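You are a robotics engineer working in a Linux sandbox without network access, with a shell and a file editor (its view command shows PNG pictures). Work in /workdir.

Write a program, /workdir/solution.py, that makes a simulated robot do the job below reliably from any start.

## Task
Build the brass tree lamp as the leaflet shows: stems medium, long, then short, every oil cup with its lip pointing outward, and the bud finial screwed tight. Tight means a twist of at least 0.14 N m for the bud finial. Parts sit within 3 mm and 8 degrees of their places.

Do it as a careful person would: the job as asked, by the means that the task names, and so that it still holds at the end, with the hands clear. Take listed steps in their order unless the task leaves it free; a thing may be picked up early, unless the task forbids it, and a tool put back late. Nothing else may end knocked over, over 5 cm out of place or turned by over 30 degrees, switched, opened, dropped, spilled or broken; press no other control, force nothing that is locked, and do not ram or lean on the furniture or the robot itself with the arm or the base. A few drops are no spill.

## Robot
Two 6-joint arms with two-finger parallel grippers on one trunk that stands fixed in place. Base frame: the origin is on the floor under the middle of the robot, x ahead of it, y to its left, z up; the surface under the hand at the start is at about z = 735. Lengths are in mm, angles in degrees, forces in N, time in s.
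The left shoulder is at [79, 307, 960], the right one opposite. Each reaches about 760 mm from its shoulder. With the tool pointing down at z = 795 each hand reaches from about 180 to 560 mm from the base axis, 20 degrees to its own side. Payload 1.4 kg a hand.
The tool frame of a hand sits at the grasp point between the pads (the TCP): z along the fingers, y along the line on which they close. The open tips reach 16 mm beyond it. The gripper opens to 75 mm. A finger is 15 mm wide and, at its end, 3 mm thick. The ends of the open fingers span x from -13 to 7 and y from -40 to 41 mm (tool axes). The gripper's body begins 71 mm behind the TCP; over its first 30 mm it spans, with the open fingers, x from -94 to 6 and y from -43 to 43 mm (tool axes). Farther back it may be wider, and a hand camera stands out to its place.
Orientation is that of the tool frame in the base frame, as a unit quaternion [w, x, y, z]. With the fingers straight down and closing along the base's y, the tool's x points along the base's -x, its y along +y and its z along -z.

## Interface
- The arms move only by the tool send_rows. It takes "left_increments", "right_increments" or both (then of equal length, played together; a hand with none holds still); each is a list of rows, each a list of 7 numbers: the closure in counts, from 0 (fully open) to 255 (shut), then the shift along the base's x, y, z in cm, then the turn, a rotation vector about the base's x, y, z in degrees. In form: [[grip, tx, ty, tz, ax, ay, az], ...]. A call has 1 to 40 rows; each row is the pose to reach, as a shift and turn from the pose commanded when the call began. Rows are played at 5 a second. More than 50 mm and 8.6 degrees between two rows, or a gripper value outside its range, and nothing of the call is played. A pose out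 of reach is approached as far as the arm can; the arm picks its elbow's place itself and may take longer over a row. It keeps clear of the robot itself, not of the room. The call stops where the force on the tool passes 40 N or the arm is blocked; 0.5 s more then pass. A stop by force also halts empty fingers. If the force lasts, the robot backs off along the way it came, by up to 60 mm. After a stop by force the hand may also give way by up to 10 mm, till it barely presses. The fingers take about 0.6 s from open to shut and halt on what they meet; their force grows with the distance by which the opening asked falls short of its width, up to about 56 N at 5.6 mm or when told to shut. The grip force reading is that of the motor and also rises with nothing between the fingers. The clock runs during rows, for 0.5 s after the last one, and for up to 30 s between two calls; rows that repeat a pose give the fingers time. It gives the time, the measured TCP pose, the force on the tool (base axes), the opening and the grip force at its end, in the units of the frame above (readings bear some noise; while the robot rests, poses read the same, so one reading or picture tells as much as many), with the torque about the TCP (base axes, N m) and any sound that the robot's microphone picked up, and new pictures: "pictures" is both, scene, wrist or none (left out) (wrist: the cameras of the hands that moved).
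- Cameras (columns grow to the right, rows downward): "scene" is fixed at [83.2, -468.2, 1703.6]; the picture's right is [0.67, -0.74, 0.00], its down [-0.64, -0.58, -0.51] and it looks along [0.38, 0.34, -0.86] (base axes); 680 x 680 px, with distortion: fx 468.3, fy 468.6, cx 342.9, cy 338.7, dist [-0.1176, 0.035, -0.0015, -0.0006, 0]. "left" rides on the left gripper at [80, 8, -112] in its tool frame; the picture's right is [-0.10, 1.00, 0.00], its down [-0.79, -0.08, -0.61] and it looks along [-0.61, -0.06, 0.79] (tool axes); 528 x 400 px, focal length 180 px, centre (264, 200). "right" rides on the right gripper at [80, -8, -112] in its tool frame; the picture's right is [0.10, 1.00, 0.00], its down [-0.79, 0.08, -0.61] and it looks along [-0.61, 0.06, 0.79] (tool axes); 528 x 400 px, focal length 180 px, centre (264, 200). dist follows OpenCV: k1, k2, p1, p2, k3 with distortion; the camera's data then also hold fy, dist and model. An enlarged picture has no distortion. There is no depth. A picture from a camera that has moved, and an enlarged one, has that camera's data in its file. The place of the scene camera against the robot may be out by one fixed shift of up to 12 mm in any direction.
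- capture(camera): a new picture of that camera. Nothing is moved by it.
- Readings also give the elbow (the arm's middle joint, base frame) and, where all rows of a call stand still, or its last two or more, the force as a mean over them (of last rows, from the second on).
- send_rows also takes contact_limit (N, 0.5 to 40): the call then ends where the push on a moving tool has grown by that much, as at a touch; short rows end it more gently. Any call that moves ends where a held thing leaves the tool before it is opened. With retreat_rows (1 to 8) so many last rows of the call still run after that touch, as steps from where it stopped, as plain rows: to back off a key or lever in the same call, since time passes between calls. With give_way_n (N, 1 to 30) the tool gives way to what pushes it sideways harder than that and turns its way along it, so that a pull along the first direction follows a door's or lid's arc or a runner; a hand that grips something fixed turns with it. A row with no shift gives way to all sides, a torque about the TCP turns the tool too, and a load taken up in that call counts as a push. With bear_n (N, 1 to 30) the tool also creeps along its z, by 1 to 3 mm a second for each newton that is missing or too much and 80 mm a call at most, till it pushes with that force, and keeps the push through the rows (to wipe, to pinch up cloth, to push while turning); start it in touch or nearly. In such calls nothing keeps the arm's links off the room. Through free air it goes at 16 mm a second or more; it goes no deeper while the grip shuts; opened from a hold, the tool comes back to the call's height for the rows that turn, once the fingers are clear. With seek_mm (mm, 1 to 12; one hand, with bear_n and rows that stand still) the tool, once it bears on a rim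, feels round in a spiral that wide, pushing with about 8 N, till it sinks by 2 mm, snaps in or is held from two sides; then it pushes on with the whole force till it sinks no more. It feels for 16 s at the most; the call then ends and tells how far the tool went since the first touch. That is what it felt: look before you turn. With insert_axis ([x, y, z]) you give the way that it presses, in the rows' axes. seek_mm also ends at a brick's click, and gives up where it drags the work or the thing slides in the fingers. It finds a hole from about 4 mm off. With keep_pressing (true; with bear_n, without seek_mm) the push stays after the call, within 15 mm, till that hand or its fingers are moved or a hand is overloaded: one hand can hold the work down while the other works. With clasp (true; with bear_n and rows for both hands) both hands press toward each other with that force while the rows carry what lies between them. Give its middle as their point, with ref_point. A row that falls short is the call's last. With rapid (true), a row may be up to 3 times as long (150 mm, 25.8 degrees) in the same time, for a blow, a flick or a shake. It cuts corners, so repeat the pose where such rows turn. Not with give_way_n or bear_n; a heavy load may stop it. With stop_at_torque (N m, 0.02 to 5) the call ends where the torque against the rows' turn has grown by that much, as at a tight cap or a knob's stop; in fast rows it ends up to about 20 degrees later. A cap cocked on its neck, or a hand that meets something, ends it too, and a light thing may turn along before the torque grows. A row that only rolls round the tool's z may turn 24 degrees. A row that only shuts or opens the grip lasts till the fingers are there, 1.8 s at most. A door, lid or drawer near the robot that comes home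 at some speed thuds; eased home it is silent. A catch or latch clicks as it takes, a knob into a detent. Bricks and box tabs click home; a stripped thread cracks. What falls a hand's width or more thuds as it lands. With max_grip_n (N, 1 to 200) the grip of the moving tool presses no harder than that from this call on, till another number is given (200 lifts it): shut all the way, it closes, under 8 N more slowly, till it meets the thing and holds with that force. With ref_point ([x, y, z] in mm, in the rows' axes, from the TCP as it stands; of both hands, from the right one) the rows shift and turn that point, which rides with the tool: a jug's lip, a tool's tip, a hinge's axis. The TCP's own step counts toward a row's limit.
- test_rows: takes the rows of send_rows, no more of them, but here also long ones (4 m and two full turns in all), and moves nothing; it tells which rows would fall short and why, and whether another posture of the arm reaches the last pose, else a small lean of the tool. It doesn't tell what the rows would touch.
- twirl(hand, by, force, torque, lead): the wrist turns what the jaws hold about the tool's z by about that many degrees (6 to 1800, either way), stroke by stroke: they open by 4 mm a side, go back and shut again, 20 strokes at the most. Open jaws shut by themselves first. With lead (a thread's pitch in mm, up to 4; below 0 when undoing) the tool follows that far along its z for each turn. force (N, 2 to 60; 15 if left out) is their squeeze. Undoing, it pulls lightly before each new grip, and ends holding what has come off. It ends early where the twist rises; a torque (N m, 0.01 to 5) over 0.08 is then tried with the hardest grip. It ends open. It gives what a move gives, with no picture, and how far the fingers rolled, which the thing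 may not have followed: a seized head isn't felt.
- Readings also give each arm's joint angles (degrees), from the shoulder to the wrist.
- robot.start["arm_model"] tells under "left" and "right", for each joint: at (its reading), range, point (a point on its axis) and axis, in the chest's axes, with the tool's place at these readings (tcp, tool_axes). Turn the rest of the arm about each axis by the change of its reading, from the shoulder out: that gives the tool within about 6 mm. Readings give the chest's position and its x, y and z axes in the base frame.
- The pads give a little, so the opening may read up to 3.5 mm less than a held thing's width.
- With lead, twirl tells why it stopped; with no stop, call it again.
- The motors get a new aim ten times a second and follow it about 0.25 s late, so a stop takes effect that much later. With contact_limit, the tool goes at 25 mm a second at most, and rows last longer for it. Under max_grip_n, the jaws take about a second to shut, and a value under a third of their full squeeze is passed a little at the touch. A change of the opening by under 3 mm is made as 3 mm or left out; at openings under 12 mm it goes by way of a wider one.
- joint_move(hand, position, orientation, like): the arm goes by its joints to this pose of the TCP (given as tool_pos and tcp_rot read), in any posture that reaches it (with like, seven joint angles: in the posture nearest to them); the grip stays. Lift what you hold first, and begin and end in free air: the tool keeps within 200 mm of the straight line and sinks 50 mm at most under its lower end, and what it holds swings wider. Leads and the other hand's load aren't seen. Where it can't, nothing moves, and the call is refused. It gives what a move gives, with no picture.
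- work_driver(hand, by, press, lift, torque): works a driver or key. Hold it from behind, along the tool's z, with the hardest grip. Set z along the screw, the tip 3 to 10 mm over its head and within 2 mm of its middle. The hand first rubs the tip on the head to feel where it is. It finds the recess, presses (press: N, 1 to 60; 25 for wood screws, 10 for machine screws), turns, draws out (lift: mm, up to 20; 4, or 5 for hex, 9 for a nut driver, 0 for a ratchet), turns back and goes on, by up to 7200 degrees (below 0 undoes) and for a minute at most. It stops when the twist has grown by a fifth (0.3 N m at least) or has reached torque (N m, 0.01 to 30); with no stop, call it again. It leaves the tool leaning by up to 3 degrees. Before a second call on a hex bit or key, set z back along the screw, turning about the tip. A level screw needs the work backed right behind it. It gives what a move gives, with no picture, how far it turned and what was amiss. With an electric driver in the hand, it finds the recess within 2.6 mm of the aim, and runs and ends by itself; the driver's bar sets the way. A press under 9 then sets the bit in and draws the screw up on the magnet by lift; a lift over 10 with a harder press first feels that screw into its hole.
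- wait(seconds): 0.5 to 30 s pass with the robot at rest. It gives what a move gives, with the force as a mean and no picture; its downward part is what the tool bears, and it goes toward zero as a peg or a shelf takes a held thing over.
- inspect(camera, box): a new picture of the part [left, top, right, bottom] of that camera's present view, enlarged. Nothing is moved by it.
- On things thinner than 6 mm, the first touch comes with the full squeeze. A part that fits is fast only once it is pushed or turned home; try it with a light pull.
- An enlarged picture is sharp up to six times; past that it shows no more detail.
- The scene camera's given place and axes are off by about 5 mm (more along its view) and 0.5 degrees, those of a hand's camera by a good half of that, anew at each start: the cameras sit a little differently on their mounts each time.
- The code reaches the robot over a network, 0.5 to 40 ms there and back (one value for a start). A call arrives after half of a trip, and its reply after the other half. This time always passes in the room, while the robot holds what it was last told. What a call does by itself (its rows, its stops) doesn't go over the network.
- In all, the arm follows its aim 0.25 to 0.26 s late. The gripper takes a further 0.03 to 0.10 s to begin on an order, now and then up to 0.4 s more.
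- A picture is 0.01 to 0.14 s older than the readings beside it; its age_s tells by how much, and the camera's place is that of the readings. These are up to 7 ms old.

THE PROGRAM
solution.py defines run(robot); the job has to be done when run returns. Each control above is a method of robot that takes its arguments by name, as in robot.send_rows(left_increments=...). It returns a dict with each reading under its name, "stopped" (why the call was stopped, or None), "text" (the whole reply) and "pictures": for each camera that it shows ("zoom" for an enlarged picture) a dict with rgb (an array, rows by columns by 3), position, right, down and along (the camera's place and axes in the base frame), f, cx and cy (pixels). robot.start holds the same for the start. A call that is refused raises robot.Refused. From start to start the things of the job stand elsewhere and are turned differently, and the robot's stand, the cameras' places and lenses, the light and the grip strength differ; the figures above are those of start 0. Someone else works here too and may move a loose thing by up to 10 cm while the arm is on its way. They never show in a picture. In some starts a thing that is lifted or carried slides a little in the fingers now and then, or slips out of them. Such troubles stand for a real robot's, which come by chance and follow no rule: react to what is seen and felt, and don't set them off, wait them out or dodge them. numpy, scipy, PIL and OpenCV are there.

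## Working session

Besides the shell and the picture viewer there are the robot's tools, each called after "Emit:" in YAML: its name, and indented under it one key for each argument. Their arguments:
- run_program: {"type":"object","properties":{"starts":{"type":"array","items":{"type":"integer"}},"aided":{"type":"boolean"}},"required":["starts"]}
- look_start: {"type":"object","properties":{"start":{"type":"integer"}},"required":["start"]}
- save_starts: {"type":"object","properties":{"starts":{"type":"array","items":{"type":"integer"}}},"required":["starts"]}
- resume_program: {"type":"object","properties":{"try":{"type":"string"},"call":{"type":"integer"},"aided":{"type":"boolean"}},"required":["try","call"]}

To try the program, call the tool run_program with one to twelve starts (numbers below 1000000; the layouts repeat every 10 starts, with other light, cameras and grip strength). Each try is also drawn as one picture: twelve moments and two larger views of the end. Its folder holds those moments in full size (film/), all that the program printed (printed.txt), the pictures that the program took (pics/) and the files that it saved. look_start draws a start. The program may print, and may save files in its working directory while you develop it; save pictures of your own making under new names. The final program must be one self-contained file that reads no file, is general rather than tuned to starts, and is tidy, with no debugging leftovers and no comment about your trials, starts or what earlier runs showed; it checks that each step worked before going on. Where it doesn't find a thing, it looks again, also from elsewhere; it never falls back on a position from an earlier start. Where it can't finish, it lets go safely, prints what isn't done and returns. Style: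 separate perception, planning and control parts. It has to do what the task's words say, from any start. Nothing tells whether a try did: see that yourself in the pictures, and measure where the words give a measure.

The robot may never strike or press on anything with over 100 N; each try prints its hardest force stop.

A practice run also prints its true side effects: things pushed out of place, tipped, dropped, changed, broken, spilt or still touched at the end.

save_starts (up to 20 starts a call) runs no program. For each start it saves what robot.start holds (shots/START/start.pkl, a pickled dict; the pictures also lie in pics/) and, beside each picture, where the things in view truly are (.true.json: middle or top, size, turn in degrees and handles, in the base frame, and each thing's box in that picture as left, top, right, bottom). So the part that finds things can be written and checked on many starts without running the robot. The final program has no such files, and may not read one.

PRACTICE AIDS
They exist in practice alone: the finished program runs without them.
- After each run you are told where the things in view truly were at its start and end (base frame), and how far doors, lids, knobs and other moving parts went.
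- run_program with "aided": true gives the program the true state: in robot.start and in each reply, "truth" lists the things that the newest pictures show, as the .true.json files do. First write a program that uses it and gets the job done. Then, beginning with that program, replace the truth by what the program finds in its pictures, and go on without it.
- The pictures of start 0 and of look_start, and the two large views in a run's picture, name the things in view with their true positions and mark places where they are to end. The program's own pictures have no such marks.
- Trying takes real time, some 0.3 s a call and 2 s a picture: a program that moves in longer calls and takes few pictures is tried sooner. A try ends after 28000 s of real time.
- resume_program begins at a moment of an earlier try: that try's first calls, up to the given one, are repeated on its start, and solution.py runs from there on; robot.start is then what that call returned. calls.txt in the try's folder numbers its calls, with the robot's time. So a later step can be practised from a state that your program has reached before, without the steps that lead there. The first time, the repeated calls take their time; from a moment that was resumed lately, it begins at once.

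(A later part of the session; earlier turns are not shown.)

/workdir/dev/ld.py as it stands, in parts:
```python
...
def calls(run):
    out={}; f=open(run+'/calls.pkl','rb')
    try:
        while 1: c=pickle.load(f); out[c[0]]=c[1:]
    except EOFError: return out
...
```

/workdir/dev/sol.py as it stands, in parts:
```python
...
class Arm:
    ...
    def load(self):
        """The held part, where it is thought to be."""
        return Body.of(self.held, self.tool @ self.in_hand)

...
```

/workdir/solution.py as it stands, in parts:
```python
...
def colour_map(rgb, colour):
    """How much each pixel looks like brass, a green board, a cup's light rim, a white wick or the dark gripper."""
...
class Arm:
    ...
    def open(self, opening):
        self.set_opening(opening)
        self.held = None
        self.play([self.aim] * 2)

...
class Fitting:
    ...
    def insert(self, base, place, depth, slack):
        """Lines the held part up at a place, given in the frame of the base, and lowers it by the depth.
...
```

View /workdir/view/a.png

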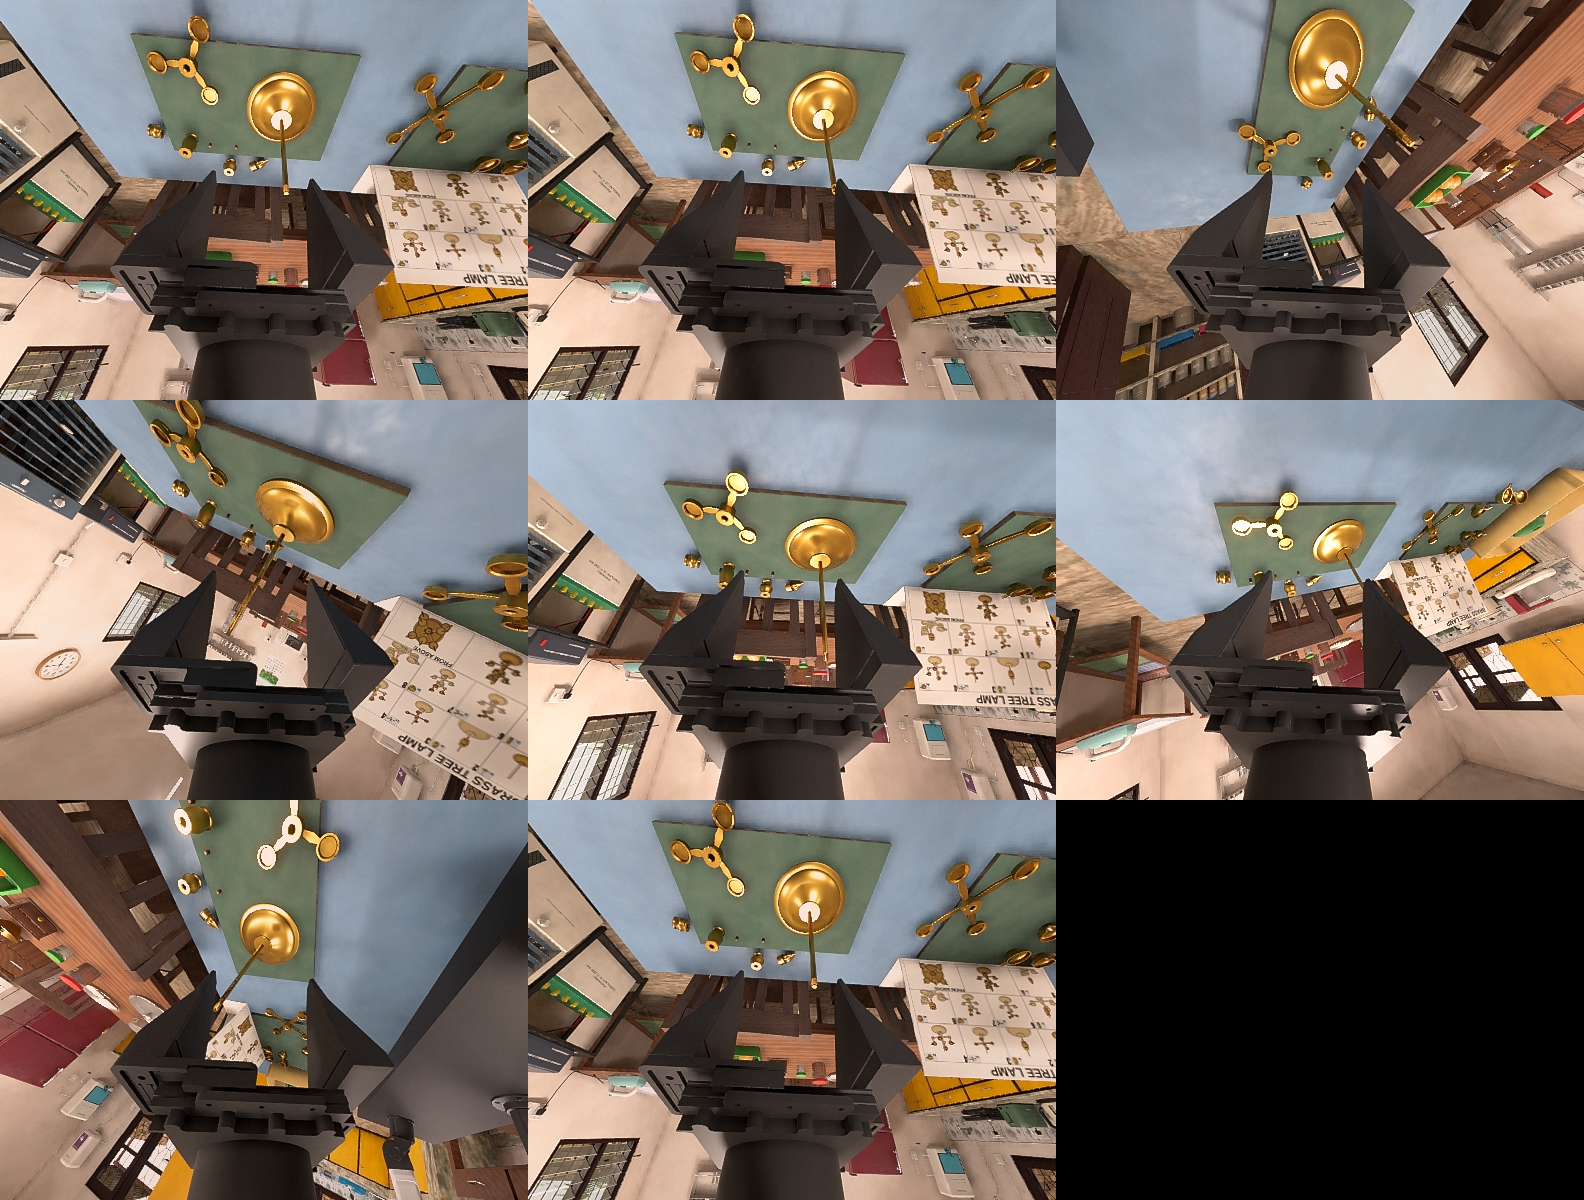

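```bash
cd /workdir; cat > dev/gr.py <<'E'
import sys, glob, json, pickle, numpy as np, cv2
from PIL import Image
sys.path.insert(0,'/workdir')
import solution as S
# green level of the board and of the table round it, in the start pictures and the first views
for d in sorted(glob.glob('runs/01[89]_start*')+glob.glob('runs/02[0-3]_start*')):
    out=[]
    for side in ('right','left'):
        fs=sorted(glob.glob(d+'/pics/0[0-5]*_%s.png'%side))[1:7]
        vals=[]
        for f in fs:
            rgb=np.array(Image.open(f).convert('RGB'))
            g=S.colour_map(rgb,'green'); b=S.colour_map(rgb,'brass')
            top=g[:190]
            m=(top>0.3)&(b[:190]<0.6)
            m=cv2.erode(m.astype(np.uint8),np.ones((5,5),np.uint8))>0
            if m.sum()>500: vals.append((np.percentile(top[m],25),np.median(top[m]), m.mean()))
        v=np.array(vals)
        out.append('%s q25 %s'%(side[0], ' '.join('%.2f'%x for x in v[:,1])) if len(v) else side[0]+' none')
    print(d[5:],' | '.join(out))
E
python3 dev/gr.py
```

```text
018_start30 r q25 0.79 0.79 0.80 0.76 0.77 0.76 | l q25 0.73 0.70 0.72 0.72 0.71 0.70
018_start31 r q25 0.85 0.85 0.79 0.83 0.83 0.81 | l q25 0.83 0.78 0.83 1.14 0.81 0.80
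018_start33 r q25 0.78 0.78 0.77 0.77 0.77 0.76 | l q25 0.88 0.83 0.84 0.79 0.83 0.86
018_start34 r q25 0.84 0.84 0.76 0.77 0.77 0.81 | l q25 0.88 0.79 0.83 0.88 0.86 0.84
018_start36 r q25 0.80 0.80 0.80 0.79 0.79 0.77 | l q25 0.85 0.80 0.86 0.86 0.82 0.81
018_start38 r q25 0.75 0.75 0.74 0.73 0.73 0.72 | l q25 0.82 0.76 0.83 1.19 0.78 0.78
019_start42 r q25 0.81 0.80 0.82 0.79 0.79 0.76 | l q25 0.74 0.71 0.75 0.73 0.74 0.72
019_start43 r q25 0.81 0.80 0.80 0.79 0.80 0.76 | l q25 0.75 0.70 0.74 0.75 0.72 0.70
019_start45 r q25 0.81 0.80 0.77 0.80 0.80 0.76 | l q25 0.88 0.83 0.88 0.88 0.86 0.84
019_start47 r q25 0.73 0.73 0.72 0.71 0.72 0.71 | l q25 0.78 0.73 0.78 0.78 0.75 0.75
019_start48 r q25 0.78 0.78 0.77 0.77 0.77 0.77 | l q25 0.85 0.77 0.86 1.33 0.82 0.79
019_start49 r q25 0.80 0.80 0.73 0.77 0.79 0.76 | l q25 0.83 0.77 1.27 0.71 0.81 0.74
020_start50 r q25 0.81 0.81 0.75 0.79 0.79 0.78 | l q25 0.74 0.68 0.71 0.74 0.71 0.70
020_start51 r q25 0.85 0.86 0.79 0.79 0.79 0.82 | l q25 0.84 0.79 0.83 1.20 0.82 0.76
020_start53 r q25 0.79 0.80 0.78 0.77 0.78 0.76 | l q25 0.82 0.75 0.76 0.79 0.79 0.77
020_start55 r q25 0.85 0.85 0.84 0.83 0.83 0.83 | l q25 0.86 0.80 0.85 0.86 0.83 0.82
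020_start56 r q25 0.77 0.78 0.77 0.77 0.77 0.74 | l q25 0.82 0.77 0.83 0.83 0.80 0.80
020_start59 r q25 0.72 0.72 0.71 0.70 0.71 0.69 | l q25 0.77 0.72 0.75 0.77 0.75 0.76
021_start53 r none | l none
022_start53 r q25 0.80 0.80 0.79 0.77 0.79 0.77 | l q25 0.82 0.76 0.80 0.79 0.79 0.78
022_start59 r q25 0.72 0.72 0.71 0.70 0.71 0.69 | l q25 0.77 0.70 0.87 0.77 0.76 0.74
022_start62 r q25 0.81 0.81 0.80 0.79 0.80 0.79 | l q25 0.87 0.81 0.83 0.82 0.84 0.83
022_start64 r q25 0.82 0.83 0.81 0.79 0.81 0.79 | l q25 0.77 0.74 0.76 0.77 0.75 0.74
022_start66 r q25 0.82 0.82 0.77 0.80 0.81 0.79 | l q25 0.84 0.80 0.85 0.85 0.82 0.81
022_start67 r q25 0.85 0.85 0.80 0.83 0.84 0.82 | l q25 0.86 0.76 0.79 0.85 0.83 0.82
023_start70 r q25 0.81 0.81 0.81 0.81 0.80 0.77 | l q25 0.78 0.74 0.78 0.78 0.76 0.75
023_start71 r q25 0.75 0.76 0.74 0.74 0.75 0.74 | l q25 0.78 0.74 0.79 1.27 0.76 0.75
023_start72 r q25 0.80 0.80 0.79 0.77 0.78 0.75 | l q25 0.80 0.73 0.76 0.75 0.76 0.75
023_start73 r q25 0.81 0.81 0.80 0.77 0.81 0.76 | l q25 0.76 0.70 0.75 0.71 0.73 0.72
023_start74 r q25 0.67 0.67 0.66 0.65 0.66 0.65 | l q25 0.85 0.82
023_start75 r q25 0.80 0.80 0.80 0.78 0.79 0.79 | l q25 0.78 0.72 0.78 0.76 0.75 0.73
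023_start78 r q25 0.78 0.77 0.78 0.75 0.76 0.77 | l q25 0.80 0.75 0.86 1.40 0.77 0.76
023_start79 r q25 0.78 0.79 0.74 0.76 0.78 0.76 | l q25 0.83 0.77 0.82 0.81 0.80 0.79
```

```bash
cd /workdir; cat > dev/gr2.py <<'E'
import sys, glob, json, pickle, numpy as np, cv2
from PIL import Image
sys.path.insert(0,'/workdir')
import solution as S
rows=[]
for d in sorted(glob.glob('runs/01[89]_start*')+glob.glob('runs/02[023]_start*'), key=lambda d:(int(d.split('start')[1])%10,d)):
    out=[]
    for side in ('right','left'):
        fs=sorted(glob.glob(d+'/pics/0[0-9]*_%s.png'%side))
        f=fs[2 if side=='right' else 1]
        rgb=np.array(Image.open(f).convert('RGB'))
        g=S.colour_map(rgb,'green'); b=S.colour_map(rgb,'brass')
        m=(g>0.45)&(b<0.6); m[190:]=0
        m=cv2.morphologyEx(m.astype(np.uint8),cv2.MORPH_OPEN,np.ones((7,7),np.uint8))
        n,l,st,_=cv2.connectedComponentsWithStats(m)
        k=1+np.argmax(st[1:,4]); hull=np.zeros_like(m)
        cv2.fillConvexPoly(hull,cv2.convexHull(np.argwhere(l==k)[:,::-1].astype(np.int32)),1)
        ringm=(cv2.dilate(hull,np.ones((41,41),np.uint8))>0)&~(cv2.dilate(hull,np.ones((17,17),np.uint8))>0); ringm[170:]=0
        grip=rgb[345:385,220:300].reshape(-1,3).mean(0)
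        out.append('%s board %.2f (%.2f) table %5.2f (%5.2f) rgb %s grip %s'%(side[0],np.median(g[l==k]),np.percentile(g[l==k],10),np.median(g[ringm]),np.percentile(g[ringm],80),np.median(rgb[ringm],axis=0).astype(int),np.round(grip/grip[1],2)))
    print(d[9:],' | '.join(out))
E
python3 dev/gr2.py
```

```text
start30 r board 0.77 (0.69) table  0.09 ( 0.11) rgb [131 148 159] grip [1.11 1.   0.89] | l board 0.68 (0.57) table -0.02 ( 0.32) rgb [148 145 153] grip [1.12 1.   0.94]
start50 r board 0.80 (0.72) table  0.08 ( 0.10) rgb [124 152 174] grip [1.04 1.   0.98] | l board 0.69 (0.58) table  0.00 ( 0.31) rgb [137 135 143] grip [1.14 1.   0.94]
start70 r board 0.79 (0.69) table  0.10 ( 0.14) rgb [138 163 181] grip [1.07 1.   0.92] | l board 0.73 (0.61) table  0.05 ( 0.35) rgb [138 135 139] grip [1.14 1.   0.9 ]
start31 r board 0.84 (0.74) table  0.11 ( 0.14) rgb [117 147 170] grip [0.98 1.   1.  ] | l board 0.78 (0.67) table  0.14 ( 0.50) rgb [123 124 114] grip [1.08 1.   0.93]
start51 r board 0.85 (0.75) table  0.14 ( 0.17) rgb [124 155 177] grip [1.01 1.   0.97] | l board 0.79 (0.68) table  0.13 ( 0.48) rgb [121 124 128] grip [1.07 1.   0.93]
start71 r board 0.75 (0.67) table  0.03 ( 0.06) rgb [116 136 154] grip [1.07 1.   0.95] | l board 0.75 (0.65) table  0.38 ( 0.66) rgb [126 132 103] grip [1.09 1.   0.92]
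start42 r board 0.79 (0.70) table  0.10 ( 0.12) rgb [136 160 177] grip [1.09 1.   0.91] | l board 0.73 (0.64) table  0.04 ( 0.21) rgb [138 163 179] grip [1.06 1.   0.97]
start62 r board 0.81 (0.70) table  0.10 ( 0.13) rgb [131 155 172] grip [1.09 1.   0.92] | l board 0.82 (0.71) table  0.14 ( 0.52) rgb [146 166 186] grip [1.02 1.   0.95]
start72 r board 0.79 (0.71) table  0.08 ( 0.10) rgb [138 167 190] grip [1.07 1.   0.97] | l board 0.74 (0.63) table  0.07 ( 0.43) rgb [160 177 199] grip [1.05 1.   0.98]
start33 r board 0.77 (0.67) table  0.06 ( 0.08) rgb [141 167 188] grip [1.07 1.   0.94] | l board 1.50 (0.64) table  0.69 ( 0.74) rgb [165 149  97] grip [0.94 1.   1.01]
start43 r board 0.80 (0.71) table  0.04 ( 0.05) rgb [134 174 211] grip [0.95 1.   1.03] | l board 0.69 (0.59) table  0.02 ( 0.32) rgb [153 147 150] grip [1.14 1.   0.91]
start53 r board 0.79 (0.70) table  0.06 ( 0.07) rgb [136 165 190] grip [1.06 1.   0.97] | l board 0.76 (0.64) table  0.09 ( 0.41) rgb [162 163 165] grip [1.08 1.   0.94]
start53 r board 0.79 (0.70) table  0.06 ( 0.07) rgb [136 165 190] grip [1.06 1.   0.97] | l board 0.76 (0.64) table  0.09 ( 0.42) rgb [162 164 165] grip [1.09 1.   0.94]
start73 r board 0.81 (0.72) table  0.08 ( 0.09) rgb [141 173 199] grip [1.04 1.   0.97] | l board 0.71 (0.61) table  0.01 ( 0.41) rgb [132 136 146] grip [1.06 1.   0.99]
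start34 r board 0.83 (0.71) table  0.12 ( 0.15) rgb [126 151 168] grip [1.08 1.   0.93] | l board 0.83 (0.71) table  0.17 ( 0.50) rgb [121 121 118] grip [1.1  1.   0.91]
start64 r board 0.81 (0.69) table  0.10 ( 0.13) rgb [117 138 155] grip [1.04 1.   0.93] | l board 0.74 (0.62) table  0.04 ( 0.42) rgb [120 121 124] grip [1.08 1.   0.95]
start74 r board 0.66 (0.57) table -0.04 (-0.01) rgb [154 166 180] grip [1.2 1.  0.9] | l board 0.81 (0.69) table  0.13 ( 0.53) rgb [124 129 132] grip [1.04 1.   0.95]
start45 r board 0.80 (0.70) table  0.08 ( 0.10) rgb [149 176 197] grip [1.07 1.   0.94] | l board 0.83 (0.72) table  0.17 ( 0.53) rgb [145 161 165] grip [1.06 1.   0.92]
start55 r board 0.84 (0.74) table  0.12 ( 0.14) rgb [136 167 190] grip [1.01 1.   0.96] | l board 0.81 (0.69) table  0.14 ( 0.52) rgb [130 146 150] grip [1.06 1.   0.93]
start75 r board 0.79 (0.70) table  0.08 ( 0.09) rgb [159 190 215] grip [1.04 1.   0.96] | l board 0.72 (0.62) table  0.05 ( 0.41) rgb [129 141 148] grip [1.1  1.   0.94]
start36 r board 0.80 (0.71) table  0.10 ( 0.12) rgb [144 172 192] grip [1.05 1.   0.94] | l board 0.79 (0.68) table  0.13 ( 0.45) rgb [143 152 157] grip [1.06 1.   0.92]
start56 r board 0.77 (0.69) table  0.08 ( 0.11) rgb [126 148 165] grip [1.09 1.   0.92] | l board 0.78 (0.66) table  0.11 ( 0.44) rgb [144 153 157] grip [1.07 1.   0.92]
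start66 r board 0.82 (0.74) table  0.09 ( 0.11) rgb [138 172 200] grip [1.01 1.   0.99] | l board 0.80 (0.69) table  0.11 ( 0.49) rgb [119 128 140] grip [1.04 1.   0.96]
start47 r board 0.72 (0.61) table  0.04 ( 0.07) rgb [153 173 191] grip [1.11 1.   0.93] | l board 0.74 (0.64) table  0.07 ( 0.37) rgb [135 143 152] grip [1.11 1.   0.92]
start67 r board 0.84 (0.73) table  0.13 ( 0.16) rgb [137 164 183] grip [1.05 1.   0.94] | l board 0.82 (0.71) table  0.12 ( 0.51) rgb [130 147 159] grip [1.02 1.   0.97]
start38 r board 0.73 (0.61) table  0.03 ( 0.04) rgb [129 150 170] grip [1.08 1.   0.95] | l board 0.76 (0.65) table  0.09 ( 0.42) rgb [130 144 151] grip [1.07 1.   0.94]
start48 r board 0.77 (0.65) table  0.06 ( 0.08) rgb [135 158 178] grip [1.07 1.   0.95] | l board 0.78 (0.67) table  0.11 ( 0.44) rgb [125 141 150] grip [1.05 1.   0.95]
start78 r board 0.76 (0.65) table  0.06 ( 0.08) rgb [157 183 205] grip [1.06 1.   0.94] | l board 0.74 (0.63) table  0.08 ( 0.41) rgb [128 141 149] grip [1.09 1.   0.93]
start49 r board 0.78 (0.69) table  0.06 ( 0.08) rgb [132 159 182] grip [1.05 1.   0.98] | l board 0.78 (0.66) table  0.10 ( 0.50) rgb [150 166 180] grip [1.06 1.   0.96]
start59 r board 0.71 (0.60) table  0.00 ( 0.03) rgb [130 150 170] grip [1.1  1.   0.95] | l board 0.71 (0.60) table  0.03 ( 0.40) rgb [116 125 132] grip [1.11 1.   0.93]
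start59 r board 0.71 (0.60) table  0.00 ( 0.03) rgb [131 150 170] grip [1.1  1.   0.95] | l board 0.71 (0.60) table  0.03 ( 0.40) rgb [116 124 132] grip [1.11 1.   0.93]
start79 r board 0.77 (0.68) table  0.06 ( 0.09) rgb [130 156 178] grip [1.05 1.   0.97] | l board 0.77 (0.64) table  0.11 ( 0.46) rgb [152 162 170] grip [1.08 1.   0.93]
```

```bash
cd /workdir; sed -n 47,130p dev/src/c_vision.py; cat runs/023_start74/pics/011_right.json; python3 - <<'E'
import pickle
c=pickle.load(open('/workdir/runs/023_start74/calls.pkl','rb'))
print(type(c), len(c)); print([ (type(x)) for x in c[0]] if isinstance(c[0],(list,tuple)) else c[0].keys())
E
cat dev/bo.py | head -40
```

```text
class Picture:
    """A pinhole picture.

    eye: the Body that holds its camera's pose. Things may be hidden by the camera's own hand, which
    rides with it, by the other arm, both given as (pose, Shell) pairs, and by ledges, the solids of the room.
    joints: the arm's posture. doubtful: the boards were not seen where that posture has them.
    """

    def __init__(self, rgb, focal, centre, eye, own_hand=(), other_arm=(), ledges=(), joints=None):
        self.rgb, self.focal, self.centre = rgb, focal, np.asarray(centre, float)
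        self.eye, self.other_arm, self.ledges = eye, other_arm, ledges
        self.own_hand = [(invert(pose) @ eye.pose, shell) for pose, shell in own_hand]
        self.size = np.array(rgb.shape[1::-1])
        self.joints, self.doubtful = joints, False
        self._maps = {}

    @property
    def screens(self):
        """The robot's shells, each with the camera's pose in its frame."""
        return self.own_hand + [(invert(pose) @ self.eye.pose, shell) for pose, shell in self.other_arm]

    def loosened(self, doubt):
        """The same picture with a camera of its own, which a fit may shift by about that much."""
        picture = copy.copy(self)
        picture.eye = Body([], self.eye.pose, (0, 0, 0) + (doubt,) * 3)
        return picture

    def map(self, colour):
        if colour not in self._maps:
            self._maps[colour] = colour_map(self.rgb, colour)
        return self._maps[colour]

    def local(self, points):
        return (points - self.eye.pose[:3, 3]) @ self.eye.pose[:3, :3]

    def project(self, points):
        local = self.local(points)
        return self.centre + self.focal * local[..., :2] / np.maximum(local[..., 2:], 1.0), local[..., 2]

    def on_plane(self, pixels, z):
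        """Where the rays through the pixels meet the level plane at z."""
        pixels = np.asarray(pixels, float)
        rays = np.concatenate([(pixels - self.centre) / self.focal, np.ones_like(pixels[..., :1])], -1)
        rays, origin = rays @ self.eye.pose[:3, :3].T, self.eye.pose[:3, 3]
        return origin + rays * (z - origin[2]) / np.minimum(rays[..., 2:], -1e-3)

    def pixels_per_mm(self, point):
        return self.focal / max(self.local(point)[2], 20.0)

    def shows(self, points):
        pixels, depth = self.project(points)
        seen = (depth > 15) & ((pixels > 3) & (pixels < self.size - 4)).all(-1)
        local = self.local(points)
        for camera, shell in self.screens:
            for solid in shell.solids:
                seen[seen] = ~solid.hides(camera[:3, 3], apply(camera, local[seen]), margin=0.8)
        for solid in self.ledges:
            seen[seen] = ~solid.hides(self.eye.pose[:3, 3], points[seen])
        return seen

    def clear_view(self, body, clutter):
        """The share of the part that is in view and apart from the clutter."""
        points = body.points[::4]
        return np.mean(self.shows(points) & (self.sample(self.mask(clutter), self.project(points)[0])[:, 0] == 0))

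    def screened(self):
        """The mask of the pixels at the rim and of those that the robot itself may cover."""
        mask = self.mask([Body([solid.corners for solid in shell.solids], self.eye.pose @ invert(camera))
                          for camera, shell in self.screens])
        return cv2.rectangle(mask, (0, 0), tuple(int(side) - 1 for side in self.size), 1, 1)

    @staticmethod
    def sample(image, pixels):
        grid = pixels.astype(np.float32).reshape(len(pixels), -1, 2)
        return cv2.remap(image, grid, None, cv2.INTER_LINEAR, borderMode=cv2.BORDER_REPLICATE)

    def in_front(self, points):
        """The corners of that part of a convex piece which lies in front of the camera."""
        ahead = self.local(points)[:, 2] - 12
        if ahead.min() > 0:
            return points
        some = np.arange(0, len(points), len(points) // 24 + 1)
        i, j = (some[index] for index in np.nonzero((ahead[some, None] > 0) & (ahead[some] <= 0)))
        crossings = points[i] + (points[j] - points[i]) * (ahead[i] / (ahead[i] - ahead[j]))[:, None]
{"position": [273.7, -207.1, 1093.3], "right": [0.8173, 0.4107, 0.4042], "down": [-0.0562, -0.6413, 0.7653], "along": [0.5735, -0.6482, -0.501], "f": 179.8, "cx": 264.0, "cy": 200.0, "age_s": 0.015}<class 'tuple'> 4
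import sys,pickle,glob,os,re
sys.path.insert(0,'dev')
from sol import *
from tw import load
def ck(path):
    class U(pickle.Unpickler):
        def persistent_load(s,i): return KINDS[i[1:]] if i[0]=='K' else None if i=='R' else globals()[i[1:]]
    return U(open(path,'rb')).load()
if __name__=='__main__':
  for run in sys.argv[1:]:
    ns=sorted(int(os.path.basename(p)[:-4]) for p in glob.glob(f'runs/{run}/ck/*.pkl'))
    A=ck(f'runs/{run}/ck/{ns[1]}.pkl'); B=ck(f'runs/{run}/ck/{ns[-1]}.pkl'); s=A.scene
    rel=invert(s.work_board.pose)@s.parts_board.pose
    L=[l for l in open(f'runs/{run}/log.txt') if 'fit learn_posture' in l and int(l[1:].split()[0])>ns[1]]
    R=np.array([[float(x) for x in re.findall(r'-?\d+\.\d*',l.split('] [')[-1])] for l in L])
    print(run[4:],'work',s.work_board.pose[:2,3],'%.1f'%bearing(s.work_board.pose[:3,0]),'rel',rel[:2,3],'%.2f'%bearing(rel[:3,0]),'rms',np.sqrt((R**2).mean(0)))
    print('     err',B.builder.model.errors.round(1))Traceback (most recent call last):
  File "<stdin>", line 3, in <module>
AttributeError: 'int' object has no attribute 'keys'
```

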